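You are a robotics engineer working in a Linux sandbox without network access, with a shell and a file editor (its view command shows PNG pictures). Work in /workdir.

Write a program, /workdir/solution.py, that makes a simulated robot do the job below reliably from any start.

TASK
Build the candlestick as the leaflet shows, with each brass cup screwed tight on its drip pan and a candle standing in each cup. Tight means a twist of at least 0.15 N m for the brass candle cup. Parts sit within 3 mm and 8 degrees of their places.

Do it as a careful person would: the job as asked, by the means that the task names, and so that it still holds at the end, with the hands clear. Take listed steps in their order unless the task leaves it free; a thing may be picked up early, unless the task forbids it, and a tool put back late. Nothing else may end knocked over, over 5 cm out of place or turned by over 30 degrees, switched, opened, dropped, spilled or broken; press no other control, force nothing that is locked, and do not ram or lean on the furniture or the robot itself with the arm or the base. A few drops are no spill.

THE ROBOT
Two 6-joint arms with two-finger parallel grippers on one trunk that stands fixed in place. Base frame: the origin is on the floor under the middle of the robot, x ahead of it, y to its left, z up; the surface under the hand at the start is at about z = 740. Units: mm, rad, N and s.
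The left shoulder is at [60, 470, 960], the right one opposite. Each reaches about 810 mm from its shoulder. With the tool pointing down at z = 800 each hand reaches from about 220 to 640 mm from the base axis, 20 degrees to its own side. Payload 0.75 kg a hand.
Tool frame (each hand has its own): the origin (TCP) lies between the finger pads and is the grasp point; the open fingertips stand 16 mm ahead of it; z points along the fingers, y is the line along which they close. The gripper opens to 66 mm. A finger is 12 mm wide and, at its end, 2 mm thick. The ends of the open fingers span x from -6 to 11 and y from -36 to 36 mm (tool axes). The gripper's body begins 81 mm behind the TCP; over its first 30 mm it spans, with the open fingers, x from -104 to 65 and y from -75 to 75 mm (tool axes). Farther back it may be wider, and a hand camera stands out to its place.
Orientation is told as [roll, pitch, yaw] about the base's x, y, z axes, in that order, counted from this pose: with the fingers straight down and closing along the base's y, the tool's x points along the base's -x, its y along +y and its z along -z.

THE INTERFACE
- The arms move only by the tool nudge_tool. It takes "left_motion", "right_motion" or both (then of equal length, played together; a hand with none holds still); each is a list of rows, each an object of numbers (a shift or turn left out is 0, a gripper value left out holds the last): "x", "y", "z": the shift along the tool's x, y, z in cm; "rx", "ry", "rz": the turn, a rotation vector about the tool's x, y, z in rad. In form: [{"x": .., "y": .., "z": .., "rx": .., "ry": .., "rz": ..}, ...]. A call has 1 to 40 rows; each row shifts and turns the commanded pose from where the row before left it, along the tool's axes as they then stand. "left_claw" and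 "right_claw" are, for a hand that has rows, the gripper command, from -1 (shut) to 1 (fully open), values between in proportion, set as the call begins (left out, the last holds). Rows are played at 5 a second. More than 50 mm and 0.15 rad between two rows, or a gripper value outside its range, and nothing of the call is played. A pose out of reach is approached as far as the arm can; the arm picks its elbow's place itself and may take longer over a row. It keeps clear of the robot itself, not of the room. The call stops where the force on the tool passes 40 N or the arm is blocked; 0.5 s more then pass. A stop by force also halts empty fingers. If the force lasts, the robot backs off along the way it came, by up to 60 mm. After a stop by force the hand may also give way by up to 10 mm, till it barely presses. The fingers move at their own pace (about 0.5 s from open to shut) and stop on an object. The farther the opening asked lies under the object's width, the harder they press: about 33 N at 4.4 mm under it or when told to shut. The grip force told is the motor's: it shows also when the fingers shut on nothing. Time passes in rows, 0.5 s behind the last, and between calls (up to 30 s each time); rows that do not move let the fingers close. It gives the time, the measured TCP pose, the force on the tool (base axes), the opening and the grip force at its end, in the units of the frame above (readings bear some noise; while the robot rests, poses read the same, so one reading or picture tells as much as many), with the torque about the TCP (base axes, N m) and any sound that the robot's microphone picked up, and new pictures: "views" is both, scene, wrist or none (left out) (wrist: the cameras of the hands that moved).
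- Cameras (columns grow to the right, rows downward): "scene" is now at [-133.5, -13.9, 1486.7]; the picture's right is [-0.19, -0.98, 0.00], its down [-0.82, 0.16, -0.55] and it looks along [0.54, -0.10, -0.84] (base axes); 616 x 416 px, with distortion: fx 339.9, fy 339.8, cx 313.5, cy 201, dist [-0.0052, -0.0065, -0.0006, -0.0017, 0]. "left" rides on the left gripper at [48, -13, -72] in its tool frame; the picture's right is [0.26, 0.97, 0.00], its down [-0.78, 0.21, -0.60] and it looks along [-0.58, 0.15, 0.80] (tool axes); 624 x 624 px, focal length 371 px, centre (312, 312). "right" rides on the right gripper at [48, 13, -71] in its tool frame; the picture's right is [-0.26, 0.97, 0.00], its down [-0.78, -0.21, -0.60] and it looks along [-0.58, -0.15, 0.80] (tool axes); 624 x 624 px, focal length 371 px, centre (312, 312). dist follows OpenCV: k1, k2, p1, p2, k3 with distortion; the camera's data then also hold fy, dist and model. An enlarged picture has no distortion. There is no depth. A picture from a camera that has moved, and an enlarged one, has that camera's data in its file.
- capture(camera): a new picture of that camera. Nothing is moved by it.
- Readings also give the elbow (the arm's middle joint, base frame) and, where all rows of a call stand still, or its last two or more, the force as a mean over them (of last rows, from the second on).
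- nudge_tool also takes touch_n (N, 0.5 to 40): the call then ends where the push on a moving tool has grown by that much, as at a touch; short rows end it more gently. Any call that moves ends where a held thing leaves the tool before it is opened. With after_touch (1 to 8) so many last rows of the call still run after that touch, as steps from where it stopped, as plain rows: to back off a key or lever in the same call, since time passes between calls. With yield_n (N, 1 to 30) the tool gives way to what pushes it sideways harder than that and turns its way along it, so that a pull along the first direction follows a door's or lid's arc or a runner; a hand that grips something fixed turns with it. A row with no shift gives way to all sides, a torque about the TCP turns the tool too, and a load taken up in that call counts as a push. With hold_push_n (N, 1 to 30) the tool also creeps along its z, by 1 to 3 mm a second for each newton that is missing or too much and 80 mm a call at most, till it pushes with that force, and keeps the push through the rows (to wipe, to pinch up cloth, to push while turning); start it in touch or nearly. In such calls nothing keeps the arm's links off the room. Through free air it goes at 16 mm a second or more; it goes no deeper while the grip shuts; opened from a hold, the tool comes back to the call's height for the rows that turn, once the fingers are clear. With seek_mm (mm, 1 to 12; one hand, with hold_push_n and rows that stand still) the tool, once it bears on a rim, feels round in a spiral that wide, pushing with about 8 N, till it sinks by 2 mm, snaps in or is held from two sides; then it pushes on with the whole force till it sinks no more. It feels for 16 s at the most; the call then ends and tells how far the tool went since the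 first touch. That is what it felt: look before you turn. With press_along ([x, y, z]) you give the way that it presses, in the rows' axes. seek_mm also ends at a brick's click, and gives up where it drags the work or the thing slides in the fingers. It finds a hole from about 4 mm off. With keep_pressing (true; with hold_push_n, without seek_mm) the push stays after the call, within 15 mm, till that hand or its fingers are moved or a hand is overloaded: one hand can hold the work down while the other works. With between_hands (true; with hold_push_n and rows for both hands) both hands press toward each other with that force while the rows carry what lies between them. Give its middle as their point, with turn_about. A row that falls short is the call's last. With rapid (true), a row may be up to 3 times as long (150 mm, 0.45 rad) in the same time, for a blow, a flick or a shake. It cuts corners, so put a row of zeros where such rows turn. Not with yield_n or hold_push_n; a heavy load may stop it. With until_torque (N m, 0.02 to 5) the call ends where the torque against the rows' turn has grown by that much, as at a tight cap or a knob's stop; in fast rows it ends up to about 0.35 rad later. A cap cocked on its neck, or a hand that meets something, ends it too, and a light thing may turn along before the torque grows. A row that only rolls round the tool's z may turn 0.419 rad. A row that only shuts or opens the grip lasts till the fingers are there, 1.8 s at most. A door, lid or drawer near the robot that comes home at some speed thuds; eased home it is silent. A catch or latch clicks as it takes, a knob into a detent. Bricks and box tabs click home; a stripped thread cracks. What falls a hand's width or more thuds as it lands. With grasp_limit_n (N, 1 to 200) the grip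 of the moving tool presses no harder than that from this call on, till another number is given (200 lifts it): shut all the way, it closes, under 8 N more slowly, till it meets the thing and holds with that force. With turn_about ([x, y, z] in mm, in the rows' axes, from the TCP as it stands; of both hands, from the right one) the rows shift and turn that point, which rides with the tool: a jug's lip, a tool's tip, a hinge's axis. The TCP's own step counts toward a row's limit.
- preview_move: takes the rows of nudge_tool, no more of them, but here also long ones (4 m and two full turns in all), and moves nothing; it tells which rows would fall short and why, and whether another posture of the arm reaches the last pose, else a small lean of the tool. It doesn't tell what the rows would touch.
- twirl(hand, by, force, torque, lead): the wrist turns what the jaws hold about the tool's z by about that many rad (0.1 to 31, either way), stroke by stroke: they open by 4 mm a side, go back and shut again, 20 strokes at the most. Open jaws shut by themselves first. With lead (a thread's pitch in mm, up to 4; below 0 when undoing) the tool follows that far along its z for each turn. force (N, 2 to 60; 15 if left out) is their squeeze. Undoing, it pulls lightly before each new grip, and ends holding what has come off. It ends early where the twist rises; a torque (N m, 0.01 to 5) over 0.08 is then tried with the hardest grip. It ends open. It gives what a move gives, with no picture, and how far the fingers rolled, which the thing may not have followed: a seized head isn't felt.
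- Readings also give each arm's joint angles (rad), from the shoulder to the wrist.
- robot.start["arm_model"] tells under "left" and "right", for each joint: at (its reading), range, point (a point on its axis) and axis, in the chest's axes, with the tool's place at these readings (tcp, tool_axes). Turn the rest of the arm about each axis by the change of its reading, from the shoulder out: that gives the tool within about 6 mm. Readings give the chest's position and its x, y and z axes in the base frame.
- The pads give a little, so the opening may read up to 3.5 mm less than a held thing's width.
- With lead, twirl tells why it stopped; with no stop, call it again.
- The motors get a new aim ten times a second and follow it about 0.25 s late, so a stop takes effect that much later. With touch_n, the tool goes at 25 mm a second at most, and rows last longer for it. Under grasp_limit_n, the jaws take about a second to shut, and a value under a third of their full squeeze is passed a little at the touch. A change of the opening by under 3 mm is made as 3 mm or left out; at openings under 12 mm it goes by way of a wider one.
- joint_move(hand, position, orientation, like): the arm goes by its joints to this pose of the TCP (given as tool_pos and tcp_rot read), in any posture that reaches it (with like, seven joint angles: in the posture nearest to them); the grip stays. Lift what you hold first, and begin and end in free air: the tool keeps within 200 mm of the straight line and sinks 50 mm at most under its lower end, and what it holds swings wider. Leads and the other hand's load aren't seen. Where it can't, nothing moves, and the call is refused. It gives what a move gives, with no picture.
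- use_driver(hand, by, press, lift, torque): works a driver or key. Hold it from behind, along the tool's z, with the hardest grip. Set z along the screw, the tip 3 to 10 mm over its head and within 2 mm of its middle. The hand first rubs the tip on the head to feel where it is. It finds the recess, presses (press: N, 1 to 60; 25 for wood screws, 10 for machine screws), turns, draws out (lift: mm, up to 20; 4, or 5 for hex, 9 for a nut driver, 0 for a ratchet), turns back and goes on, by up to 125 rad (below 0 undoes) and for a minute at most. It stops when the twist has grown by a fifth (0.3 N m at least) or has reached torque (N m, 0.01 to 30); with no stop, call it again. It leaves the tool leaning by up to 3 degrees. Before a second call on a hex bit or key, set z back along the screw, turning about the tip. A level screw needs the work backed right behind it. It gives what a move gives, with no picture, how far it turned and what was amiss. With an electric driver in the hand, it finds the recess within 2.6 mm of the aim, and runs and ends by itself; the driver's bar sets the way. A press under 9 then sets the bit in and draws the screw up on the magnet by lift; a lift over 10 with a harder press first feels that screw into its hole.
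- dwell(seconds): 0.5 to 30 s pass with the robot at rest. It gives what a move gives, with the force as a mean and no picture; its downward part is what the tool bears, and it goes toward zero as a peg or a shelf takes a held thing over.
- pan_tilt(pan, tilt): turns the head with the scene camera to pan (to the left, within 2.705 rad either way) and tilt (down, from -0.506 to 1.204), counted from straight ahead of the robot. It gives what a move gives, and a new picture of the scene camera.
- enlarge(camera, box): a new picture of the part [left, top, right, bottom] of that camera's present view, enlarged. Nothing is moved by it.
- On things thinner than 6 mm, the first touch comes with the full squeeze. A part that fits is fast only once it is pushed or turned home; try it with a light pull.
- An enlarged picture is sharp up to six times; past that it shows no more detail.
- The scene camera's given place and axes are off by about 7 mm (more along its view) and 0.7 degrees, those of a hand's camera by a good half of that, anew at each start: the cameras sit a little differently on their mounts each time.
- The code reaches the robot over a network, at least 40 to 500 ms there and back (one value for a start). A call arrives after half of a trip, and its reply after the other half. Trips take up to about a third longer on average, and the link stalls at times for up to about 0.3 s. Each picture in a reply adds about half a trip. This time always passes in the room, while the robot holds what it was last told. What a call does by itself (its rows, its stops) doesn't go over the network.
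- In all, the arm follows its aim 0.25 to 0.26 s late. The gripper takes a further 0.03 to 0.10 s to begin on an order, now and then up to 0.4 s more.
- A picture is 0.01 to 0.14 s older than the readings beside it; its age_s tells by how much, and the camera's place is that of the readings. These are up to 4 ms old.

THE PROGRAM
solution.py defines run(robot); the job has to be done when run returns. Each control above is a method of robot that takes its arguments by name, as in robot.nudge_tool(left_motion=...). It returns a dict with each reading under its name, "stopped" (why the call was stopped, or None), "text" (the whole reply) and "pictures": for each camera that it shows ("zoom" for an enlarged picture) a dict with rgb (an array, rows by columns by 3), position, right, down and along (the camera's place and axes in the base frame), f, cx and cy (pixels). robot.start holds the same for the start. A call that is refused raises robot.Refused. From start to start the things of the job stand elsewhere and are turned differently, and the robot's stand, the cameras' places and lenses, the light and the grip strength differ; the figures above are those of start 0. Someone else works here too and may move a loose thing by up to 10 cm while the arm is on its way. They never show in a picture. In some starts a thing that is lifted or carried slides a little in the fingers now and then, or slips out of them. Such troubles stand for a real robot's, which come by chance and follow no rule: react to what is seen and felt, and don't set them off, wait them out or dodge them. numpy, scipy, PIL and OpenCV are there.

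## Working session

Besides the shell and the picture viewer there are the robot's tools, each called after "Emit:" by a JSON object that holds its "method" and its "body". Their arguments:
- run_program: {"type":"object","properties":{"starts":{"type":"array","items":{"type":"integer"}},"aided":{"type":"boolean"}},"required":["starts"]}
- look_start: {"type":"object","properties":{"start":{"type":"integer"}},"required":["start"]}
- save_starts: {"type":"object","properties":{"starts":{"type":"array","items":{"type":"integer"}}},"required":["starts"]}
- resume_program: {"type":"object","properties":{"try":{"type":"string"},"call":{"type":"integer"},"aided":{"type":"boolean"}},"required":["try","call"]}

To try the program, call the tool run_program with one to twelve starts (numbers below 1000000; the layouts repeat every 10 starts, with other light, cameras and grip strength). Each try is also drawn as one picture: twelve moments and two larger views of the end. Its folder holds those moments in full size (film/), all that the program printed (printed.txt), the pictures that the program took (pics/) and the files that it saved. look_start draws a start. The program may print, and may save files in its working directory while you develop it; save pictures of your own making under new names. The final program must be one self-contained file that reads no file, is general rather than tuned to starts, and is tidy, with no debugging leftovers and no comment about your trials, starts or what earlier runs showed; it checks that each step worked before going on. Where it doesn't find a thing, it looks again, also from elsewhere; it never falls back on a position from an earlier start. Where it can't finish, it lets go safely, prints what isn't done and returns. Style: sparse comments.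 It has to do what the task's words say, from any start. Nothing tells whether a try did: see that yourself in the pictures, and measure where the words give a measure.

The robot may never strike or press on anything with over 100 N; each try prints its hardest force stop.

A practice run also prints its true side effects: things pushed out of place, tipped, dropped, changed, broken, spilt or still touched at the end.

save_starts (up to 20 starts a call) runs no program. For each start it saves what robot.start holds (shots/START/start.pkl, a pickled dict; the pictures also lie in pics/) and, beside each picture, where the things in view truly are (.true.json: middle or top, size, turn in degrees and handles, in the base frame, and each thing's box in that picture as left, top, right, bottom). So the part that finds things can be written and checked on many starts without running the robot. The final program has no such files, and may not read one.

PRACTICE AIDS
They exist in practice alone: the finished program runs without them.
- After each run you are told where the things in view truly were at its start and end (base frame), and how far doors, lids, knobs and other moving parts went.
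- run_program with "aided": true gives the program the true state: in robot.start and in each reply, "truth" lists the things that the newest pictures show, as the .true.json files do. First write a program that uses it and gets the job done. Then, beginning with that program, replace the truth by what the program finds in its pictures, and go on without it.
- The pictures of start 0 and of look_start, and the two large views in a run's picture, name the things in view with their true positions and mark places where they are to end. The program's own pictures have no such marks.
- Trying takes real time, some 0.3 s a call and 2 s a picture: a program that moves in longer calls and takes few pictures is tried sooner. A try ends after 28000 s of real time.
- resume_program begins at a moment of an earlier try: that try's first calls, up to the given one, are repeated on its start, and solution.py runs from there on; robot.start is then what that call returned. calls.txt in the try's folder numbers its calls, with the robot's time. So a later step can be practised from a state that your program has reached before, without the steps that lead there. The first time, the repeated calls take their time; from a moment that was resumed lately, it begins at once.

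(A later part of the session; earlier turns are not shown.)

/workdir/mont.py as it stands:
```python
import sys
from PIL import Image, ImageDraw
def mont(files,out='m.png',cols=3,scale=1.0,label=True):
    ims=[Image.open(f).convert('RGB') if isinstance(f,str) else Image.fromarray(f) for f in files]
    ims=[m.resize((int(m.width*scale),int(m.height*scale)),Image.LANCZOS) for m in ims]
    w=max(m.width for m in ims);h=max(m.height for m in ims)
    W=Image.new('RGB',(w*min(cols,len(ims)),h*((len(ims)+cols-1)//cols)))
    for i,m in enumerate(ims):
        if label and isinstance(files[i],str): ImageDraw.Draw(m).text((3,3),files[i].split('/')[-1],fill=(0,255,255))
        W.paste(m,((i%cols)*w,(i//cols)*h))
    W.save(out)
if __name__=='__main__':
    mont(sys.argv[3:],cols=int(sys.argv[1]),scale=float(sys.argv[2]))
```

Emit:
{"method": "run_program", "body": {"starts": [60,61,62,63,64,65,66,67,68,69,70,75], "aided": true}}

```text
start 60: the program ran to its end; ended at 2036 s after 1034 calls; force stops 0; side effects: none; picture: runs/038_start60/film.png
truly, at the start (base frame, mm): candlestick foot middle [556.0, -28.0, 819.0], turned -9.0 degrees; iron ball middle [675.0, -402.0, 760.0], turned 21.0 degrees; long candle arm middle [310.0, -45.0, 769.0], turned -90.0 degrees; brass spacer middle [622.0, -162.0, 757.0], turned -176.0 degrees; short candle arm middle [377.0, 124.0, 767.0], turned 175.0 degrees; drip pan middle [345.0, 299.0, 745.0], turned 69.0 degrees; beeswax candle middle [377.0, -75.0, 779.0], turned -37.0 degrees; drip pan middle [626.0, 253.0, 745.0], turned -19.0 degrees; beeswax candle middle [344.0, -313.0, 779.0], turned 104.0 degrees; drip pan middle [529.0, 264.0, 745.0], turned 25.0 degrees; beeswax candle middle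 [526.0, -342.0, 779.0], turned -162.0 degrees; drip pan middle [387.0, 200.0, 745.0], turned 64.0 degrees; beeswax candle middle [481.0, -221.0, 779.0], turned -45.0 degrees; drip pan middle [534.0, 181.0, 745.0], turned -3.0 degrees; beeswax candle middle [517.0, -134.0, 779.0], turned -18.0 degrees; brass candle cup middle [404.0, 29.0, 753.0], turned -19.0 degrees
truly, at the end (base frame, mm): candlestick foot middle [322.0, -50.0, 819.0], turned 1.0 degrees; iron ball middle [322.0, -51.0, 782.0], turned 1.0 degrees; long candle arm middle [322.0, -50.0, 800.0], turned -88.0 degrees; brass spacer middle [322.0, -50.0, 835.0], turned -87.0 degrees; short candle arm middle [322.0, -50.0, 856.0], turned -179.0 degrees; drip pan middle [326.0, -169.0, 821.0], turned -20.0 degrees; beeswax candle middle [322.0, -50.0, 941.0], turned 114.0 degrees; drip pan middle [322.0, -50.0, 889.0], turned -48.0 degrees; beeswax candle middle [319.0, 68.0, 873.0], turned 46.0 degrees; drip pan middle [240.0, -51.0, 869.0], turned -125.0 degrees; beeswax candle middle [326.0, -168.0, 873.0], turned -71.0 degrees; drip pan middle [319.0, 67.0, 821.0], turned -143.0 degrees; beeswax candle middle [404.0, -48.0, 921.0], turned -148.0 degrees; drip pan middle [404.0, -48.0, 869.0], turned 74.0 degrees; beeswax candle middle [240.0, -51.0, 921.0], turned 179.0 degrees; brass candle cup middle [318.0, 68.0, 836.0], turned 141.0 degrees
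calls 1034 cpu 118 undone 0

start 61: the program ran to its end; ended at 2278 s after 1181 calls; force stops 0; side effects: none; picture: runs/038_start61/film.png
truly, at the start (base frame, mm): candlestick foot middle [536.0, 152.0, 819.0], turned -73.0 degrees; iron ball middle [517.0, -20.0, 760.0], turned -104.0 degrees; long candle arm middle [378.0, 114.0, 769.0], turned 67.0 degrees; brass spacer middle [383.0, -95.0, 757.0], turned -159.0 degrees; short candle arm middle [726.0, 365.0, 767.0], turned 28.0 degrees; drip pan middle [351.0, 441.0, 745.0], turned -80.0 degrees; beeswax candle middle [529.0, -264.0, 779.0], turned -38.0 degrees; drip pan middle [316.0, 334.0, 745.0], turned -96.0 degrees; beeswax candle middle [319.0, -43.0, 779.0], turned -9.0 degrees; drip pan middle [471.0, 309.0, 745.0], turned 38.0 degrees; beeswax candle middle [431.0, -118.0, 779.0], turned 130.0 degrees; drip pan middle [556.0, 310.0, 745.0], turned -179.0 degrees; beeswax candle middle [480.0, -201.0, 779.0], turned 49.0 degrees; drip pan middle [663.0, 510.0, 745.0], turned -159.0 degrees; beeswax candle middle [468.0, -243.0, 779.0], turned 13.0 degrees; brass candle cup middle [286.0, -161.0, 753.0], turned 62.0 degrees
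truly, at the end (base frame, mm): candlestick foot middle [353.0, 52.0, 819.0], turned -60.0 degrees; iron ball middle [353.0, 52.0, 782.0], turned -150.0 degrees; long candle arm middle [353.0, 52.0, 800.0], turned -150.0 degrees; brass spacer middle [353.0, 52.0, 835.0], turned -58.0 degrees; short candle arm middle [353.0, 52.0, 856.0], turned -60.0 degrees; drip pan middle [311.0, 123.0, 869.0], turned 132.0 degrees; beeswax candle middle [251.0, -6.0, 873.0], turned 3.0 degrees; drip pan middle [395.0, -18.0, 869.0], turned 165.0 degrees; beeswax candle middle [455.0, 111.0, 873.0], turned 19.0 degrees; drip pan middle [456.0, 111.0, 821.0], turned 81.0 degrees; beeswax candle middle [312.0, 123.0, 921.0], turned 42.0 degrees; drip pan middle [251.0, -7.0, 821.0], turned 74.0 degrees; beeswax candle middle [353.0, 53.0, 941.0], turned -15.0 degrees; drip pan middle [353.0, 52.0, 889.0], turned 35.0 degrees; beeswax candle middle [395.0, -18.0, 921.0], turned 29.0 degrees; brass candle cup middle [311.0, 123.0, 884.0], turned -63.0 degrees
calls 1181 cpu 107 undone 0

start 62: the program ran to its end; ended at 2181 s after 1138 calls; force stops 0; side effects: none; picture: runs/038_start62/film.png
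truly, at the start (base frame, mm): candlestick foot middle [489.0, 87.0, 819.0], turned -93.0 degrees; iron ball middle [459.0, -17.0, 760.0], turned 1.0 degrees; long candle arm middle [328.0, -79.0, 769.0], turned -103.0 degrees; brass spacer middle [529.0, -232.0, 757.0], turned 167.0 degrees; short candle arm middle [690.0, 440.0, 767.0], turned 49.0 degrees; drip pan middle [339.0, 240.0, 745.0], turned 174.0 degrees; beeswax candle middle [644.0, -240.0, 779.0], turned 122.0 degrees; drip pan middle [413.0, 327.0, 745.0], turned -3.0 degrees; beeswax candle middle [597.0, 74.0, 779.0], turned 114.0 degrees; drip pan middle [324.0, 326.0, 745.0], turned 4.0 degrees; beeswax candle middle [601.0, 24.0, 779.0], turned -144.0 degrees; drip pan middle [375.0, 128.0, 745.0], turned -178.0 degrees; beeswax candle middle [509.0, -70.0, 779.0], turned -98.0 degrees; drip pan middle [555.0, 253.0, 745.0], turned -71.0 degrees; beeswax candle middle [484.0, -284.0, 779.0], turned -148.0 degrees; brass candle cup middle [522.0, -148.0, 753.0], turned -126.0 degrees
truly, at the end (base frame, mm): candlestick foot middle [360.0, -56.0, 819.0], turned -115.0 degrees; iron ball middle [360.0, -56.0, 782.0], turned 66.0 degrees; long candle arm middle [360.0, -56.0, 800.0], turned -25.0 degrees; brass spacer middle [360.0, -56.0, 835.0], turned 159.0 degrees; short candle arm middle [360.0, -56.0, 856.0], turned 65.0 degrees; drip pan middle [467.0, -106.0, 821.0], turned -1.0 degrees; beeswax candle middle [360.0, -56.0, 941.0], turned 96.0 degrees; drip pan middle [394.0, 19.0, 869.0], turned 3.0 degrees; beeswax candle middle [467.0, -106.0, 873.0], turned 103.0 degrees; drip pan middle [325.0, -131.0, 869.0], turned 125.0 degrees; beeswax candle middle [325.0, -131.0, 921.0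], turned -125.0 degrees; drip pan middle [252.0, -7.0, 821.0], turned 172.0 degrees; beeswax candle middle [394.0, 19.0, 921.0], turned 162.0 degrees; drip pan middle [360.0, -56.0, 889.0], turned 159.0 degrees; beeswax candle middle [253.0, -6.0, 873.0], turned -113.0 degrees; brass candle cup middle [326.0, -131.0, 884.0], turned -113.0 degrees
calls 1138 cpu 124 undone 0

start 63: the program ran to its end; ended at 1533 s after 419 calls; force stops 0; side effects: none; picture: runs/038_start63/film.png
truly, at the start (base frame, mm): candlestick foot middle [556.0, -15.0, 819.0], turned -78.0 degrees; iron ball middle [733.0, -261.0, 760.0], turned -75.0 degrees; long candle arm middle [374.0, -46.0, 769.0], turned -120.0 degrees; brass spacer middle [706.0, -192.0, 757.0], turned -45.0 degrees; short candle arm middle [671.0, 298.0, 767.0], turned -63.0 degrees; drip pan middle [439.0, 322.0, 745.0], turned 0.0 degrees; beeswax candle middle [515.0, -213.0, 779.0], turned 179.0 degrees; drip pan middle [563.0, 179.0, 745.0], turned -101.0 degrees; beeswax candle middle [395.0, -310.0, 779.0], turned -133.0 degrees; drip pan middle [366.0, 149.0, 745.0], turned 158.0 degrees; beeswax candle middle [696.0, -86.0, 779.0], turned -50.0 degrees; drip pan middle [471.0, 135.0, 745.0], turned -168.0 degrees; beeswax candle middle [480.0, -372.0, 779.0], turned -12.0 degrees; drip pan middle [552.0, 310.0, 745.0], turned -112.0 degrees; beeswax candle middle [567.0, -325.0, 779.0], turned -45.0 degrees; brass candle cup middle [454.0, -264.0, 753.0], turned -176.0 degrees
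truly, at the end (base frame, mm): candlestick foot middle [361.0, -49.0, 819.0], turned -110.0 degrees; iron ball middle [361.0, -49.0, 782.0], turned -114.0 degrees; long candle arm middle [361.0, -49.0, 800.0], turned -23.0 degrees; brass spacer middle [361.0, -49.0, 835.0], turned 70.0 degrees; short candle arm middle [625.0, 275.0, 753.0], turned -60.0 degrees; drip pan middle [439.0, 322.0, 745.0], turned 0.0 degrees; beeswax candle middle [515.0, -213.0, 779.0], turned 179.0 degrees; drip pan middle [563.0, 179.0, 745.0], turned -101.0 degrees; beeswax candle middle [395.0, -310.0, 779.0], turned -133.0 degrees; drip pan middle [366.0, 149.0, 745.0], turned 158.0 degrees; beeswax candle middle [696.0, -86.0, 779.0], turned -50.0 degrees; drip pan middle [471.0, 135.0, 745.0], turned -168.0 degrees; beeswax candle middle [480.0, -372.0, 779.0], turned -12.0 degrees; drip pan middle [552.0, 310.0, 745.0], turned -112.0 degrees; beeswax candle middle [567.0, -325.0, 779.0], turned -45.0 degrees; brass candle cup middle [368.0, -232.0, 757.0], turned 60.0 degrees
calls 419 cpu 747 undone 16

start 64: the program ran to its end; ended at 2142 s after 1056 calls; force stops 0; side effects: none; picture: runs/038_start64/film.png
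truly, at the start (base frame, mm): candlestick foot middle [487.0, -15.0, 819.0], turned -88.0 degrees; iron ball middle [376.0, -31.0, 760.0], turned 141.0 degrees; long candle arm middle [307.0, -26.0, 769.0], turned -88.0 degrees; brass spacer middle [467.0, -115.0, 757.0], turned 50.0 degrees; short candle arm middle [628.0, 161.0, 767.0], turned 72.0 degrees; drip pan middle [608.0, 334.0, 745.0], turned 48.0 degrees; beeswax candle middle [501.0, 83.0, 779.0], turned -56.0 degrees; drip pan middle [537.0, 190.0, 745.0], turned -22.0 degrees; beeswax candle middle [714.0, -303.0, 779.0], turned 37.0 degrees; drip pan middle [512.0, 287.0, 745.0], turned -112.0 degrees; beeswax candle middle [600.0, -63.0, 779.0], turned 20.0 degrees; drip pan middle [289.0, 168.0, 745.0], turned -140.0 degrees; beeswax candle middle [390.0, -296.0, 779.0], turned 152.0 degrees; drip pan middle [381.0, 299.0, 745.0], turned -38.0 degrees; beeswax candle middle [287.0, -277.0, 779.0], turned -40.0 degrees; brass candle cup middle [373.0, 117.0, 753.0], turned -45.0 degrees
truly, at the end (base frame, mm): candlestick foot middle [313.0, -27.0, 819.0], turned -126.0 degrees; iron ball middle [314.0, -27.0, 782.0], turned 144.0 degrees; long candle arm middle [313.0, -27.0, 800.0], turned -126.0 degrees; brass spacer middle [313.0, -27.0, 835.0], turned -123.0 degrees; short candle arm middle [313.0, -27.0, 856.0], turned -35.0 degrees; drip pan middle [380.0, -75.0, 869.0], turned 58.0 degrees; beeswax candle middle [244.0, -122.0, 873.0], turned 116.0 degrees; drip pan middle [313.0, -26.0, 889.0], turned -73.0 degrees; beeswax candle middle [314.0, -27.0, 941.0], turned -13.0 degrees; drip pan middle [383.0, 69.0, 821.0], turned -58.0 degrees; beeswax candle middle [247.0, 21.0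, 921.0], turned -109.0 degrees; drip pan middle [244.0, -122.0, 821.0], turned -27.0 degrees; beeswax candle middle [383.0, 69.0, 873.0], turned 100.0 degrees; drip pan middle [247.0, 21.0, 869.0], turned -133.0 degrees; beeswax candle middle [380.0, -74.0, 921.0], turned 101.0 degrees; brass candle cup middle [313.0, -27.0, 904.0], turned 6.0 degrees
calls 1056 cpu 78 undone 0

start 65: the program ran to its end; ended at 2216 s after 1106 calls; force stops 0; side effects: none; picture: runs/038_start65/film.png
truly, at the start (base frame, mm): candlestick foot middle [571.0, 80.0, 819.0], turned -103.0 degrees; iron ball middle [509.0, -205.0, 760.0], turned 97.0 degrees; long candle arm middle [305.0, 47.0, 769.0], turned 93.0 degrees; brass spacer middle [691.0, -145.0, 757.0], turned 103.0 degrees; short candle arm middle [611.0, 401.0, 767.0], turned 105.0 degrees; drip pan middle [508.0, 395.0, 745.0], turned 28.0 degrees; beeswax candle middle [453.0, 0.0, 779.0], turned 68.0 degrees; drip pan middle [305.0, 238.0, 745.0], turned 166.0 degrees; beeswax candle middle [367.0, 78.0, 779.0], turned -141.0 degrees; drip pan middle [613.0, 221.0, 745.0], turned -58.0 degrees; beeswax candle middle [469.0, -58.0, 779.0], turned -73.0 degrees; drip pan middle [513.0, 260.0, 745.0], turned 162.0 degrees; beeswax candle middle [535.0, -27.0, 779.0], turned 71.0 degrees; drip pan middle [395.0, 241.0, 745.0], turned 123.0 degrees; beeswax candle middle [428.0, -250.0, 779.0], turned 94.0 degrees; brass candle cup middle [305.0, -269.0, 753.0], turned 89.0 degrees
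truly, at the end (base frame, mm): candlestick foot middle [311.0, -48.0, 819.0], turned -113.0 degrees; iron ball middle [311.0, -48.0, 782.0], turned -22.0 degrees; long candle arm middle [311.0, -48.0, 800.0], turned 67.0 degrees; brass spacer middle [311.0, -48.0, 835.0], turned 155.0 degrees; short candle arm middle [311.0, -48.0, 856.0], turned -23.0 degrees; drip pan middle [358.0, 60.0, 821.0], turned 139.0 degrees; beeswax candle middle [264.0, -157.0, 873.0], turned 135.0 degrees; drip pan middle [387.0, -81.0, 869.0], turned -96.0 degrees; beeswax candle middle [387.0, -81.0, 921.0], turned 2.0 degrees; drip pan middle [311.0, -48.0, 889.0], turned -22.0 degrees; beeswax candle middle [311.0, -47.0, 941.0], turned -177.0 degrees; drip pan middle [236.0, -15.0, 869.0], turned 109.0 degrees; beeswax candle middle [236.0, -15.0, 921.0], turned 35.0 degrees; drip pan middle [265.0, -157.0, 821.0], turned -171.0 degrees; beeswax candle middle [358.0, 61.0, 873.0], turned 25.0 degrees; brass candle cup middle [265.0, -156.0, 836.0], turned -54.0 degrees
calls 1106 cpu 87 undone 0

start 66: the program ran to its end; ended at 1859 s after 1017 calls; force stops 0; side effects: none; picture: runs/038_start66/film.png
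truly, at the start (base frame, mm): candlestick foot middle [513.0, 58.0, 819.0], turned -8.0 degrees; iron ball middle [389.0, -83.0, 760.0], turned -83.0 degrees; long candle arm middle [344.0, 152.0, 769.0], turned -89.0 degrees; brass spacer middle [284.0, -216.0, 757.0], turned -99.0 degrees; short candle arm middle [569.0, 194.0, 767.0], turned -161.0 degrees; drip pan middle [556.0, 456.0, 745.0], turned -173.0 degrees; beeswax candle middle [421.0, 253.0, 779.0], turned -108.0 degrees; drip pan middle [557.0, 329.0, 745.0], turned 64.0 degrees; beeswax candle middle [517.0, -75.0, 779.0], turned -142.0 degrees; drip pan middle [292.0, 337.0, 745.0], turned -94.0 degrees; beeswax candle middle [653.0, -142.0, 779.0], turned -84.0 degrees; drip pan middle [650.0, 330.0, 745.0], turned -106.0 degrees; beeswax candle middle [713.0, -192.0, 779.0], turned 12.0 degrees; drip pan middle [459.0, 333.0, 745.0], turned -131.0 degrees; beeswax candle middle [293.0, -166.0, 779.0], turned -11.0 degrees; brass candle cup middle [398.0, 101.0, 753.0], turned 169.0 degrees
truly, at the end (base frame, mm): candlestick foot middle [322.0, 27.0, 819.0], turned -46.0 degrees; iron ball middle [323.0, 27.0, 782.0], turned -137.0 degrees; long candle arm middle [323.0, 26.0, 800.0], turned 132.0 degrees; brass spacer middle [323.0, 27.0, 835.0], turned -50.0 degrees; short candle arm middle [322.0, 26.0, 856.0], turned 42.0 degrees; drip pan middle [261.0, -28.0, 869.0], turned 6.0 degrees; beeswax candle middle [402.0, -61.0, 873.0], turned -67.0 degrees; drip pan middle [244.0, 113.0, 821.0], turned -143.0 degrees; beeswax candle middle [383.0, 81.0, 921.0], turned -141.0 degrees; drip pan middle [401.0, -62.0, 821.0], turned -4.0 degrees; beeswax candle middle [323.0, 27.0, 941.0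], turned -72.0 degrees; drip pan middle [322.0, 26.0, 889.0], turned 162.0 degrees; beeswax candle middle [262.0, -28.0, 921.0], turned -17.0 degrees; drip pan middle [383.0, 82.0, 869.0], turned -119.0 degrees; beeswax candle middle [244.0, 114.0, 873.0], turned -121.0 degrees; brass candle cup middle [383.0, 81.0, 884.0], turned 149.0 degrees
calls 1017 cpu 75 undone 0

start 67: the program ran to its end; ended at 2145 s after 1129 calls; force stops 0; side effects: none; picture: runs/038_start67/film.png
truly, at the start (base frame, mm): candlestick foot middle [549.0, 200.0, 819.0], turned 4.0 degrees; iron ball middle [513.0, -133.0, 760.0], turned 132.0 degrees; long candle arm middle [309.0, 80.0, 769.0], turned -90.0 degrees; brass spacer middle [444.0, -131.0, 757.0], turned 49.0 degrees; short candle arm middle [762.0, 381.0, 767.0], turned -32.0 degrees; drip pan middle [258.0, 475.0, 745.0], turned -65.0 degrees; beeswax candle middle [504.0, 54.0, 779.0], turned -68.0 degrees; drip pan middle [382.0, 340.0, 745.0], turned 176.0 degrees; beeswax candle middle [462.0, -190.0, 779.0], turned 175.0 degrees; drip pan middle [427.0, 243.0, 745.0], turned 69.0 degrees; beeswax candle middle [423.0, -31.0, 779.0], turned -16.0 degrees; drip pan middle [409.0, 148.0, 745.0], turned -166.0 degrees; beeswax candle middle [629.0, 65.0, 779.0], turned -11.0 degrees; drip pan middle [575.0, 318.0, 745.0], turned -112.0 degrees; beeswax candle middle [573.0, 83.0, 779.0], turned -117.0 degrees; brass candle cup middle [469.0, -21.0, 753.0], turned 0.0 degrees
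truly, at the end (base frame, mm): candlestick foot middle [326.0, -9.0, 819.0], turned 42.0 degrees; iron ball middle [326.0, -9.0, 782.0], turned -137.0 degrees; long candle arm middle [326.0, -9.0, 800.0], turned 43.0 degrees; brass spacer middle [326.0, -9.0, 835.0], turned 135.0 degrees; short candle arm middle [326.0, -9.0, 856.0], turned -47.0 degrees; drip pan middle [270.0, 51.0, 869.0], turned 97.0 degrees; beeswax candle middle [239.0, -90.0, 873.0], turned -170.0 degrees; drip pan middle [382.0, -69.0, 869.0], turned 70.0 degrees; beeswax candle middle [270.0, 52.0, 921.0], turned 159.0 degrees; drip pan middle [412.0, 72.0, 821.0], turned 95.0 degrees; beeswax candle middle [412.0, 71.0, 873.0], turned -63.0 degrees; drip pan middle [240.0, -90.0, 821.0], turned 116.0 degrees; beeswax candle middle [325.0, -10.0, 941.0], turned -132.0 degrees; drip pan middle [325.0, -9.0, 889.0], turned -160.0 degrees; beeswax candle middle [381.0, -70.0, 921.0], turned -92.0 degrees; brass candle cup middle [381.0, -69.0, 884.0], turned -15.0 degrees
calls 1129 cpu 123 undone 0

start 68: the program ran to its end; ended at 2141 s after 1028 calls; force stops 0; side effects: none; picture: runs/038_start68/film.png
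truly, at the start (base frame, mm): candlestick foot middle [487.0, -87.0, 819.0], turned -90.0 degrees; iron ball middle [664.0, -411.0, 760.0], turned 66.0 degrees; long candle arm middle [297.0, -78.0, 769.0], turned -88.0 degrees; brass spacer middle [318.0, -453.0, 757.0], turned 73.0 degrees; short candle arm middle [600.0, 87.0, 767.0], turned 68.0 degrees; drip pan middle [406.0, 156.0, 745.0], turned 59.0 degrees; beeswax candle middle [294.0, -340.0, 779.0], turned -58.0 degrees; drip pan middle [305.0, 164.0, 745.0], turned 26.0 degrees; beeswax candle middle [617.0, -88.0, 779.0], turned 167.0 degrees; drip pan middle [413.0, 242.0, 745.0], turned -92.0 degrees; beeswax candle middle [404.0, -248.0, 779.0], turned -34.0 degrees; drip pan middle [410.0, 29.0, 745.0], turned -18.0 degrees; beeswax candle middle [440.0, -205.0, 779.0], turned -86.0 degrees; drip pan middle [489.0, 173.0, 745.0], turned 76.0 degrees; beeswax candle middle [444.0, -321.0, 779.0], turned -99.0 degrees; brass candle cup middle [363.0, -136.0, 753.0], turned 75.0 degrees
truly, at the end (base frame, mm): candlestick foot middle [343.0, -28.0, 819.0], turned -40.0 degrees; iron ball middle [344.0, -28.0, 782.0], turned 140.0 degrees; long candle arm middle [344.0, -28.0, 800.0], turned -39.0 degrees; brass spacer middle [344.0, -28.0, 835.0], turned 143.0 degrees; short candle arm middle [343.0, -28.0, 856.0], turned 50.0 degrees; drip pan middle [396.0, 35.0, 869.0], turned 19.0 degrees; beeswax candle middle [435.0, -102.0, 873.0], turned 82.0 degrees; drip pan middle [253.0, 46.0, 821.0], turned -31.0 degrees; beeswax candle middle [291.0, -91.0, 921.0], turned 118.0 degrees; drip pan middle [343.0, -28.0, 889.0], turned 79.0 degrees; beeswax candle middle [396.0, 36.0, 921.0],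 turned -88.0 degrees; drip pan middle [434.0, -104.0, 821.0], turned 17.0 degrees; beeswax candle middle [343.0, -28.0, 941.0], turned 9.0 degrees; drip pan middle [292.0, -92.0, 869.0], turned -39.0 degrees; beeswax candle middle [253.0, 47.0, 873.0], turned 85.0 degrees; brass candle cup middle [396.0, 35.0, 884.0], turned -57.0 degrees
calls 1028 cpu 96 undone 0

start 69: the program ran to its end; ended at 2020 s after 1007 calls; force stops 0; side effects: none; picture: runs/038_start69/film.png
truly, at the start (base frame, mm): candlestick foot middle [481.0, -106.0, 819.0], turned -93.0 degrees; iron ball middle [606.0, -159.0, 760.0], turned 160.0 degrees; long candle arm middle [269.0, -146.0, 769.0], turned -90.0 degrees; brass spacer middle [469.0, -278.0, 757.0], turned 170.0 degrees; short candle arm middle [690.0, 244.0, 767.0], turned -106.0 degrees; drip pan middle [413.0, 43.0, 745.0], turned 8.0 degrees; beeswax candle middle [631.0, 25.0, 779.0], turned -37.0 degrees; drip pan middle [308.0, 240.0, 745.0], turned 17.0 degrees; beeswax candle middle [283.0, -451.0, 779.0], turned -32.0 degrees; drip pan middle [536.0, 11.0, 745.0], turned -94.0 degrees; beeswax candle middle [672.0, -472.0, 779.0], turned -22.0 degrees; drip pan middle [471.0, 190.0, 745.0], turned 69.0 degrees; beeswax candle middle [655.0, -343.0, 779.0], turned 175.0 degrees; drip pan middle [570.0, 164.0, 745.0], turned 13.0 degrees; beeswax candle middle [516.0, -359.0, 779.0], turned 78.0 degrees; brass candle cup middle [348.0, -104.0, 753.0], turned -71.0 degrees
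truly, at the end (base frame, mm): candlestick foot middle [360.0, -52.0, 819.0], turned -105.0 degrees; iron ball middle [360.0, -52.0, 782.0], turned -107.0 degrees; long candle arm middle [360.0, -52.0, 800.0], turned 164.0 degrees; brass spacer middle [360.0, -52.0, 835.0], turned 163.0 degrees; short candle arm middle [361.0, -52.0, 856.0], turned -106.0 degrees; drip pan middle [248.0, -20.0, 821.0], turned -140.0 degrees; beeswax candle middle [338.0, -131.0, 921.0], turned -39.0 degrees; drip pan middle [384.0, 28.0, 869.0], turned 47.0 degrees; beeswax candle middle [247.0, -20.0, 873.0], turned -44.0 degrees; drip pan middle [474.0, -83.0, 821.0], turned -108.0 degrees; beeswax candle middle [384.0, 27.0, 921.0], turned 43.0 degrees; drip pan middle [361.0, -52.0, 889.0], turned -144.0 degrees; beeswax candle middle [360.0, -52.0, 941.0], turned -127.0 degrees; drip pan middle [338.0, -131.0, 869.0], turned -79.0 degrees; beeswax candle middle [474.0, -84.0, 873.0], turned -87.0 degrees; brass candle cup middle [384.0, 27.0, 884.0], turned -146.0 degrees
calls 1007 cpu 93 undone 0

start 70: the program ran to its end; ended at 1763 s after 990 calls; force stops 0; side effects: none; picture: runs/038_start70/film.png
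truly, at the start (base frame, mm): candlestick foot middle [556.0, -28.0, 819.0], turned -9.0 degrees; iron ball middle [675.0, -402.0, 760.0], turned 21.0 degrees; long candle arm middle [310.0, -45.0, 769.0], turned -90.0 degrees; brass spacer middle [622.0, -162.0, 757.0], turned -176.0 degrees; short candle arm middle [377.0, 124.0, 767.0], turned 175.0 degrees; drip pan middle [345.0, 299.0, 745.0], turned 69.0 degrees; beeswax candle middle [377.0, -75.0, 779.0], turned -37.0 degrees; drip pan middle [626.0, 253.0, 745.0], turned -19.0 degrees; beeswax candle middle [344.0, -313.0, 779.0], turned 104.0 degrees; drip pan middle [529.0, 264.0, 745.0], turned 25.0 degrees; beeswax candle middle [526.0, -342.0, 779.0], turned -162.0 degrees; drip pan middle [387.0, 200.0, 745.0], turned 64.0 degrees; beeswax candle middle [481.0, -221.0, 779.0], turned -45.0 degrees; drip pan middle [534.0, 181.0, 745.0], turned -3.0 degrees; beeswax candle middle [517.0, -134.0, 779.0], turned -18.0 degrees; brass candle cup middle [404.0, 29.0, 753.0], turned -19.0 degrees
truly, at the end (base frame, mm): candlestick foot middle [356.0, -31.0, 819.0], turned -32.0 degrees; iron ball middle [356.0, -31.0, 782.0], turned 147.0 degrees; long candle arm middle [356.0, -31.0, 800.0], turned 58.0 degrees; brass spacer middle [356.0, -31.0, 835.0], turned -120.0 degrees; short candle arm middle [356.0, -31.0, 856.0], turned 148.0 degrees; drip pan middle [286.0, 12.0, 869.0], turned 7.0 degrees; beeswax candle middle [292.0, -131.0, 873.0], turned -175.0 degrees; drip pan middle [426.0, -75.0, 869.0], turned -66.0 degrees; beeswax candle middle [419.0, 69.0, 873.0], turned 100.0 degrees; drip pan middle [419.0, 69.0, 821.0], turned 113.0 degrees; beeswax candle middle [286.0, 12.0, 921.0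], turned 0.0 degrees; drip pan middle [356.0, -31.0, 889.0], turned 166.0 degrees; beeswax candle middle [426.0, -74.0, 921.0], turned 58.0 degrees; drip pan middle [293.0, -131.0, 821.0], turned 26.0 degrees; beeswax candle middle [356.0, -30.0, 941.0], turned 41.0 degrees; brass candle cup middle [419.0, 69.0, 836.0], turned 90.0 degrees
calls 990 cpu 102 undone 0

start 75: the program ran to its end; ended at 2210 s after 1057 calls; force stops 0; side effects: none; picture: runs/038_start75/film.png
truly, at the start (base frame, mm): candlestick foot middle [571.0, 80.0, 819.0], turned -103.0 degrees; iron ball middle [509.0, -205.0, 760.0], turned 97.0 degrees; long candle arm middle [305.0, 47.0, 769.0], turned 93.0 degrees; brass spacer middle [691.0, -145.0, 757.0], turned 103.0 degrees; short candle arm middle [611.0, 401.0, 767.0], turned 105.0 degrees; drip pan middle [508.0, 395.0, 745.0], turned 28.0 degrees; beeswax candle middle [453.0, 0.0, 779.0], turned 68.0 degrees; drip pan middle [305.0, 238.0, 745.0], turned 166.0 degrees; beeswax candle middle [367.0, 78.0, 779.0], turned -141.0 degrees; drip pan middle [613.0, 221.0, 745.0], turned -58.0 degrees; beeswax candle middle [469.0, -58.0, 779.0], turned -73.0 degrees; drip pan middle [513.0, 260.0, 745.0], turned 162.0 degrees; beeswax candle middle [535.0, -27.0, 779.0], turned 71.0 degrees; drip pan middle [395.0, 241.0, 745.0], turned 123.0 degrees; beeswax candle middle [428.0, -250.0, 779.0], turned 94.0 degrees; brass candle cup middle [305.0, -269.0, 753.0], turned 89.0 degrees
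truly, at the end (base frame, mm): candlestick foot middle [314.0, -2.0, 819.0], turned -67.0 degrees; iron ball middle [314.0, -3.0, 782.0], turned 22.0 degrees; long candle arm middle [314.0, -2.0, 800.0], turned 113.0 degrees; brass spacer middle [314.0, -2.0, 835.0], turned -155.0 degrees; short candle arm middle [314.0, -2.0, 856.0], turned -156.0 degrees; drip pan middle [239.0, -34.0, 869.0], turned 66.0 degrees; beeswax candle middle [239.0, -34.0, 921.0], turned -74.0 degrees; drip pan middle [267.0, 106.0, 821.0], turned 116.0 degrees; beeswax candle middle [361.0, -111.0, 873.0], turned 64.0 degrees; drip pan middle [315.0, -2.0, 889.0], turned 11.0 degrees; beeswax candle middle [390.0, 31.0, 921.0], turned -5.0 degrees; drip pan middle [361.0, -110.0, 821.0], turned 19.0 degrees; beeswax candle middle [314.0, -2.0, 941.0], turned 64.0 degrees; drip pan middle [389.0, 30.0, 869.0], turned 28.0 degrees; beeswax candle middle [268.0, 107.0, 873.0], turned 27.0 degrees; brass candle cup middle [239.0, -35.0, 884.0], turned -71.0 degrees
calls 1057 cpu 128 undone 0
```

```bash
cd /workdir; for r in runs/038*; do echo "== $r"; grep -aE "Trying|Stopping|While|Not done|Trace|INSPECT" $r/log.txt | cut -c1-130 | head -14; done
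```

```text
== runs/038_start60
[29 104] Trying again: the right hand was stopped: stopped in row 4 (right hand): the held thing left the tool; the commanded pose
[30 106] Trying again: the long arm slipped out of the fingers.
== runs/038_start61
[85 210] Trying again: the left hand was stopped: stopped in row 4 (left hand): the held thing left the tool; the commanded pose i
[86 212] Trying again: the cup slipped out of the fingers.
== runs/038_start62
[245 519] Trying again: something lies where the cup was to go.
== runs/038_start63
[339 635] Trying again: the left hand was stopped: stopped in row 4 (left hand): the held thing left the tool; the commanded pose 
[340 636] Trying again: the short arm slipped out of the fingers.
[349 682] Trying again: the short arm is not where it was.
[367 890] Trying again: the short arm is not where it was.
[418 1517] Trying again: the short arm is not found.
[418 1517] Stopping: the short arm is not found
[419 1533] Not done: short arm, pan, pan, pan, pan, pan, cup, cup, cup, cup, cup, candle, candle, candle, candle, candle.
== runs/038_start64
== runs/038_start65
[176 393] Trying again: the cup is not where it was.
== runs/038_start66
== runs/038_start67
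[268 577] Trying again: the ball is not where it was.
== runs/038_start68
[241 563] Trying again: the fingers did not shut on the foot.
== runs/038_start69
[134 328] Trying again: the cup is not where it was.
[678 1384] Trying again: the right hand was stopped: stopped in row 4 (right hand): the held thing left the tool; the commanded po
[679 1385] Trying again: the cup slipped out of the fingers.
== runs/038_start70
== runs/038_start75
```

```bash
cd /workdir && n=$(grep -an "PICK.*short" runs/038_start63/log.txt | head -1 | cut -d: -f1); grep -a "short" runs/038_start63/log.txt | grep -aE "PICK|FIT" | cut -c1-160; sed -n "$n,\$p" runs/038_start63/log.txt | cut -c1-220 | head -40
```

```text
[328 612] PICK left short arm rest 0 [666.4 299.  767.5] open 42.8 tilt 28 q [-0.2 -0.5  1.  -0.2  0.6 -2.6]
[338 633] FIT short arm [357.3 -47.  852.6]
[348 662] PICK left short arm rest 1 [622.1 277.3 748. ] open 42.8 tilt 34 q [-0.6 -0.5  1.1  0.8  0.8  1.6]
[366 870] PICK left short arm rest 1 [621.9 277.4 748. ] open 42.8 tilt 28 q [-0.5 -0.5  1.1  0.6  0.8  1.8]
[328 612] PICK left short arm rest 0 [666.4 299.  767.5] open 42.8 tilt 28 q [-0.2 -0.5  1.  -0.2  0.6 -2.6]
[330 622]   look l sho0.85/123 d[ 0.9  0.6 -0.3] r[0.1 0.1 0.1] e[-4.1  1.3  0.4]y-0 pan0.61 pan0.00! cup0.00!
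[336 630]   sink True 1.2,0.5,8.8 -1.4,-0.7,1.1 -1.3,-0.3,-0.1 0.7,0.9,0.3 -0.2,-0.2,-0.6 Fz -2.1
[337 631]   grip 0 -> 24.8 26.0
[338 633] FIT short arm [357.3 -47.  852.6]
[339 635]   TEXT nudge_tool stopped in row 4 (left hand): the held thing left the tool; the commanded pose is now the measured one
[339 635] Trying again: the left hand was stopped: stopped in row 4 (left hand): the held thing left the tool; the commanded pose is now the measured one.
[339 635] STEP cpu 47 wall 852 rss 242
[339 635] RECOVER left short arm
[340 636]   grip 0 -> 0.0 20.6
[340 636] Trying again: the short arm slipped out of the fingers.
[340 636] STEP cpu 47 wall 853 rss 242
[340 636] RECOVER left None
[347 641]   adopt: unknown ['short arm']
[347 641] PEER [664.9 298.9 912.7] (0,)
[348 662]   look l pan0.66 pan0.74
[348 662]   adopt: unknown []
[348 662] PICK left short arm rest 1 [622.1 277.3 748. ] open 42.8 tilt 34 q [-0.6 -0.5  1.1  0.8  0.8  1.6]
[349 682]   look l sho0.25!/59 d[ 0.2 -0.3  0.2] r[-0. -0.  0.] e[-2.9  2.3 -5. ]y-0t80 pan0.00! cup0.85 pan0.81
[349 682]   adopt: unknown ['short arm']
[349 682] Trying again: the short arm is not where it was.
[349 682] STEP cpu 89 wall 942 rss 242
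[349 682] RECOVER left None
[356 698]   adopt: unknown ['short arm']
[356 698] PEER [622.1 277.3 748. ] (0,)
[357 719]   look l cup0.79 pan0.70 pan0.50! pan0.67
[357 719]   adopt: unknown ['short arm']
[357 719] PEER [622.1 277.3 748. ] (1.2,)
[358 740]   look l pan0.62 cup0.80 pan0.66 pan0.69
[358 740]   adopt: unknown ['short arm']
[358 740] PEER [357.4 -47.2 818.8] (-1.2,)
[360 765]   look r lon0.77 foo0.85 spa0.94 bal0.00! pan0.94 cup0.00! cup0.97
[360 765]   adopt: unknown ['short arm']
[360 765] PEER [357.4 -47.2 818.8] (1.2,)
[361 787]   look r lon0.89 foo0.95 spa0.95 cup1.00 bal0.00!
[361 787]   adopt: unknown ['short arm']
[361 787] PEER [ 620. -330.  740.] (0,)
[362 806]   look r rac0.98 can0.97 can1.00 can0.98 cup0.76 can0.00!
[362 806]   adopt: unknown ['short arm']
[362 806] PEER [ 620. -110.  740.] (0,)
```

```bash
cd /workdir && cat dev/c_shapes.py; python3 mont.py 3 1 runs/038_start63/o348.jpg runs/038_start63/o349.jpg runs/038_start63/o358.jpg
```

```text
# ---------------------------------------------------------------- shapes of the parts

IRON, BRASS, WAX, STEEL, BLACK, LINE = range(6)


def ring(r, z, n=32, x=0.0, phase=0.0):
    a = phase + np.arange(n) * 2 * np.pi / n
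    return np.stack([x + r * np.cos(a), r * np.sin(a), np.full(n, float(z))], 1)


def square(side, z):
    return ring(side / np.sqrt(2), z, 4, phase=np.pi / 4)


def lathe(profile, n=32, x=0.0):
    return np.vstack([ring(r, z, n, x) for r, z in profile])


def grid(xs, ys, zs):
    return np.array([(x, y, z) for x in xs for y in ys for z in zs], float)


def balls(centres, r):
    return np.c_[centres, np.full(len(centres), float(r))]


def column(r, low, high, x=0.0):
    return balls([(x, 0, z) for z in np.linspace(low, high, int((high - low) / r) + 2)], r)


class Shape:
    """Convex pieces (points, stuff) and inner outlines (points, piece, side they show on, near or far half, pixels per mm needed)."""

    def __init__(self, pieces, loops=(), roughness=0.1):
        self.V = np.vstack([p[0] for p in list(pieces) + list(loops)])
        ends = np.cumsum([0] + [len(p[0]) for p in list(pieces) + list(loops)])
        spans = list(zip(ends[:-1], ends[1:]))
        self.pieces = [(a, b, p[1]) for (a, b), p in zip(spans, pieces)]
        self.loops = [(a, b) + tuple(p[1:]) for (a, b), p in zip(spans[len(pieces):], loops)]
        self.middle = (self.V.min(0) + self.V.max(0)) / 2
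        self.radius = float(np.linalg.norm(self.V - self.middle, axis=1).max())
        self.stuff, self.roughness = pieces[0][1], roughness


class Kind:
    """A kind of part: its shape, spheres that cover it, its turn symmetry (0: round) and where the fingers take it.

    grip is (height on the axis, how far ahead of the TCP that point lies, width, turns of the closing line in degrees).
    """

    def __init__(self, name, shape, spheres, symmetry, grip, count=1, side=None, mass=0.03):
        self.name, self.shape, self.spheres, self.symmetry = name, shape, np.vstack(spheres), symmetry
        self.grip, self.count, self.side, self.mass = grip, count, side, mass
        self.height = float(shape.V[:, 2].max())


def stud(top, length, x=0.0):
    return lathe([(2.89, top - length), (2.89, top - 1.0), (2.09, top)], 12, x), STEEL


def arm_kind(name, low, high, reach, seat, top, path, grip):
    """The origin is under the hub; the path is the middle line of one strap."""
    pieces = [(lathe([(10.5, 0), (12.9, 2.36), (12.9, high - low - 1.6), (11.3, high - low)], 24), IRON)]
    path = np.array(path) - [0, low]
    k = np.r_[0, np.cumsum(np.linalg.norm(np.diff(path, axis=0), axis=1) ** 0.5)]
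    line = CubicSpline(k, path, bc_type="natural")(np.linspace(0, k[-1], 13))
    along = np.gradient(line, axis=0, edge_order=2)
    across = along[:, ::-1] * [-1, 1] / np.linalg.norm(along, axis=1)[:, None]
    seat, top = seat - low, top - low
    spheres = [column(13.5, 7, high - low - 7)]
    for s in (1, -1):
        cuts = [[[s * q[0], y, q[1]] for q in (p + 2.24 * n, p - 2.24 * n) for y in (-7.8, 7.8)] for p, n in zip(line, across)]
        pieces += [(np.array(a + b), IRON) for a, b in zip(cuts, cuts[1:])]
        pieces += [(lathe([(7.8, seat - 7.1), (11.9, seat - 3.1), (11.9, seat)], 24, s * reach), IRON), stud(top, top - seat, s * reach)]
        spheres += [balls(np.c_[s * line[1:, 0], np.zeros(12), line[1:, 1]], 8.5),
                    [(s * reach, 0, seat - 5, 12), (s * reach, 0, top - 5, 5)]]
    kind = Kind(name, Shape(pieces, [(square(10.84, high - low), 0, 1, 0, 0)]), spheres, 2, grip, side=8.0, mass=0.29)
    kind.reach, kind.seat, kind.hub, kind.stud = reach, seat, high - low, top - seat
    return kind


ROUND = range(0, 360, 15)
POST_TOP, POST_SQUARE, POST_BASE, POST_SIDE = 157.4, 138.0, 22.0, 9.63
FOOT = Kind("foot", Shape([(lathe([(63.2, 0), (62.7, 6.9), (45, 14.0), (25, 19.9), (12, POST_BASE)], 48), IRON),
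                           (np.vstack([square(POST_SIDE, POST_BASE), square(POST_SIDE, POST_SQUARE), square(5.62, 143.1)]), IRON),
                           stud(POST_TOP, 14.3)]),
            [balls(ring(50, -2, 20), 14.5), balls(ring(28, -2, 8), 22), [(0, 0, 0, 24)], column(7, 26, 151)],
            4, (70, 0, 9.6, range(0, 360, 90)))
BALL = Kind("ball", Shape([(lathe(zip((12, 16.3, 17.95, 19.6, 20.4, 20.8, 20.4, 19.6, 17.95, 16.3, 12),
                                       (0, 2.6, 6, 10, 15, 20, 25, 30, 34, 37.4, 40))), IRON)], [(square(10.8, 40), 0, 1, 0, 0)]),
            [[(0, 0, 20, 22)]], 4, (20, 10, 41, ROUND), side=20.6, mass=0.29)
SPACER = Kind("spacer", Shape([(lathe(zip((11, 12.5, 13.1, 13.3, 13.5, 13.3, 13.1, 12.5, 11), np.linspace(0, 34, 9)), 8), BRASS)],
                              [(square(10.85, 34), 0, 1, 0, 0)]),
              [column(14, 8, 26)], 4, (18, 6, 25, np.arange(22.5, 360, 45)), side=12.4, mass=0.11)
LONG = arm_kind("long arm", 30.04, 46.6, 117.9, 44.55, 57.4, [(10, 38.6), (25, 36), (45, 21.6), (65, 7.5), (85, 2.7), (105.3, 9),
                                                              (114.7, 22), (118, 39)], (8.5, 9, 25.8, (0, 180)))
SHORT = arm_kind("short arm", 22.04, 54.6, 81.9, 34.7, 47.2, [(10, 30.9), (20, 28.2), (34, 15), (47, 5.1), (60, 1.9), (75.7, 9),
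                                                              (80.4, 19), (82.2, 30)], (24, 8, 25.8, ROUND))
PAN = Kind("pan", Shape([(lathe([(14, 0), (25.05, 2.8), (26.1, 10.8)]), IRON)],
                        [(ring(24.5, 10.8), 0, 1, 0, 2), (ring(26.1, 10.8), 0, 1, 1, 2), (ring(23.6, 4.55), 0, 1, -1, 0),
                         (ring(3.63, 2.9, 12), 0, 1, 0, 0), (ring(3.63, 0, 12), 0, -1, 0, 0)]),
           [balls(ring(18, 5, 10), 9), [(0, 0, 2, 9)]], 0, (8, 11.5, 52, ROUND), 5)
CUP = Kind("cup", Shape([(lathe([(10.3, 0), (10.3, 6.9)], 24), BRASS), (lathe([(10.3, 6.9), (13.1, 11.9), (13.3, 34.4)], 24), BRASS)],
                        [(ring(12, 34.4, 24), 1, 1, 0, 0), (ring(13.3, 34.4, 24), 1, 1, 1, 2)]),
           [column(14, 9, 26)], 0, (24, 6.5, 26.5, ROUND), 5, side=13.3)
CANDLE = Kind("candle", Shape([(lathe([(9, 0), (10.4, 4), (10.4, 71.9), (4.1, 78.9)], 24), WAX)], [(ring(10.4, 71.9, 24), 0, 1, 1, 0)]),
              [column(11, 8, 72), [(0, 0, 82, 4)]], 0, (58, 2, 20.8, ROUND), 5, side=10.4)
RACK = Kind("rack", Shape([(grid(np.clip((x - 24, x + 24), -114.5, 114.5), (-17.8, 17.8), (0, 20)), WAX) for x in range(-96, 97, 48)]
                          + [(grid((s * 114.5, s * 136.5), (-12, 12), (0, 3)), IRON) for s in (1, -1)],
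                          [(ring(11.2, 20, 16, 48 * (k - 2)), k, 1, 0, 0) for k in range(5)], roughness=1.2),
            [balls(grid(np.linspace(-108.5, 108.5, 21), (-11.8, 11.8), (5, 14)), 6), balls(grid(np.linspace(-108.5, 108.5, 15), [0], [14]), 6),
             balls(grid((-131, -120, 120, 131), (-6, 6), [-1]), 7)], 2, None)
LEAFLET = Kind("leaflet", Shape([(grid((0, 2), (-210, 210), (1, 297)) @ rot_y(np.pi / 6).T, STEEL)], roughness=2.0),
               [balls(grid([27], range(-200, 201, 25), range(10, 290, 25)) @ rot_y(np.pi / 6).T, 30)], 1, None)
KINDS = (FOOT, BALL, LONG, SPACER, SHORT, PAN, CUP, CANDLE, RACK, LEAFLET)


def section(z, back, front, inner, outer):
    return [[x, y, z] for x in (back, front) for y in (inner, outer)]


def jaws(width, *sections):
    return Shape([(np.array(sum(piece, [])) * [1, s, 1] + [0, s * width / 2, 0], BLACK) for s in (1, -1) for piece in sections])


def blades(width):
    return jaws(width, (section(16, -5, 5, -0.05, 1.5), [[-23.7, 4.9, -38], [14.8, 4.9, -38], [16.3, 23.5, -38], [-23.7, 23.5, -38]]))


def roots(width):
    return jaws(width, (section(-36, -23, 15, 4.5, 24), section(-40, -24.5, 18, 4.5, 27), section(-47, -26.5, 21, 4.5, 30),
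                        section(-54, -29, 21, 5, 31), section(-60, -31, 17, 5, 32)),
                (section(-60, -31, 17, 5, 32), section(-78, -31, 15, 5, 32)))
```

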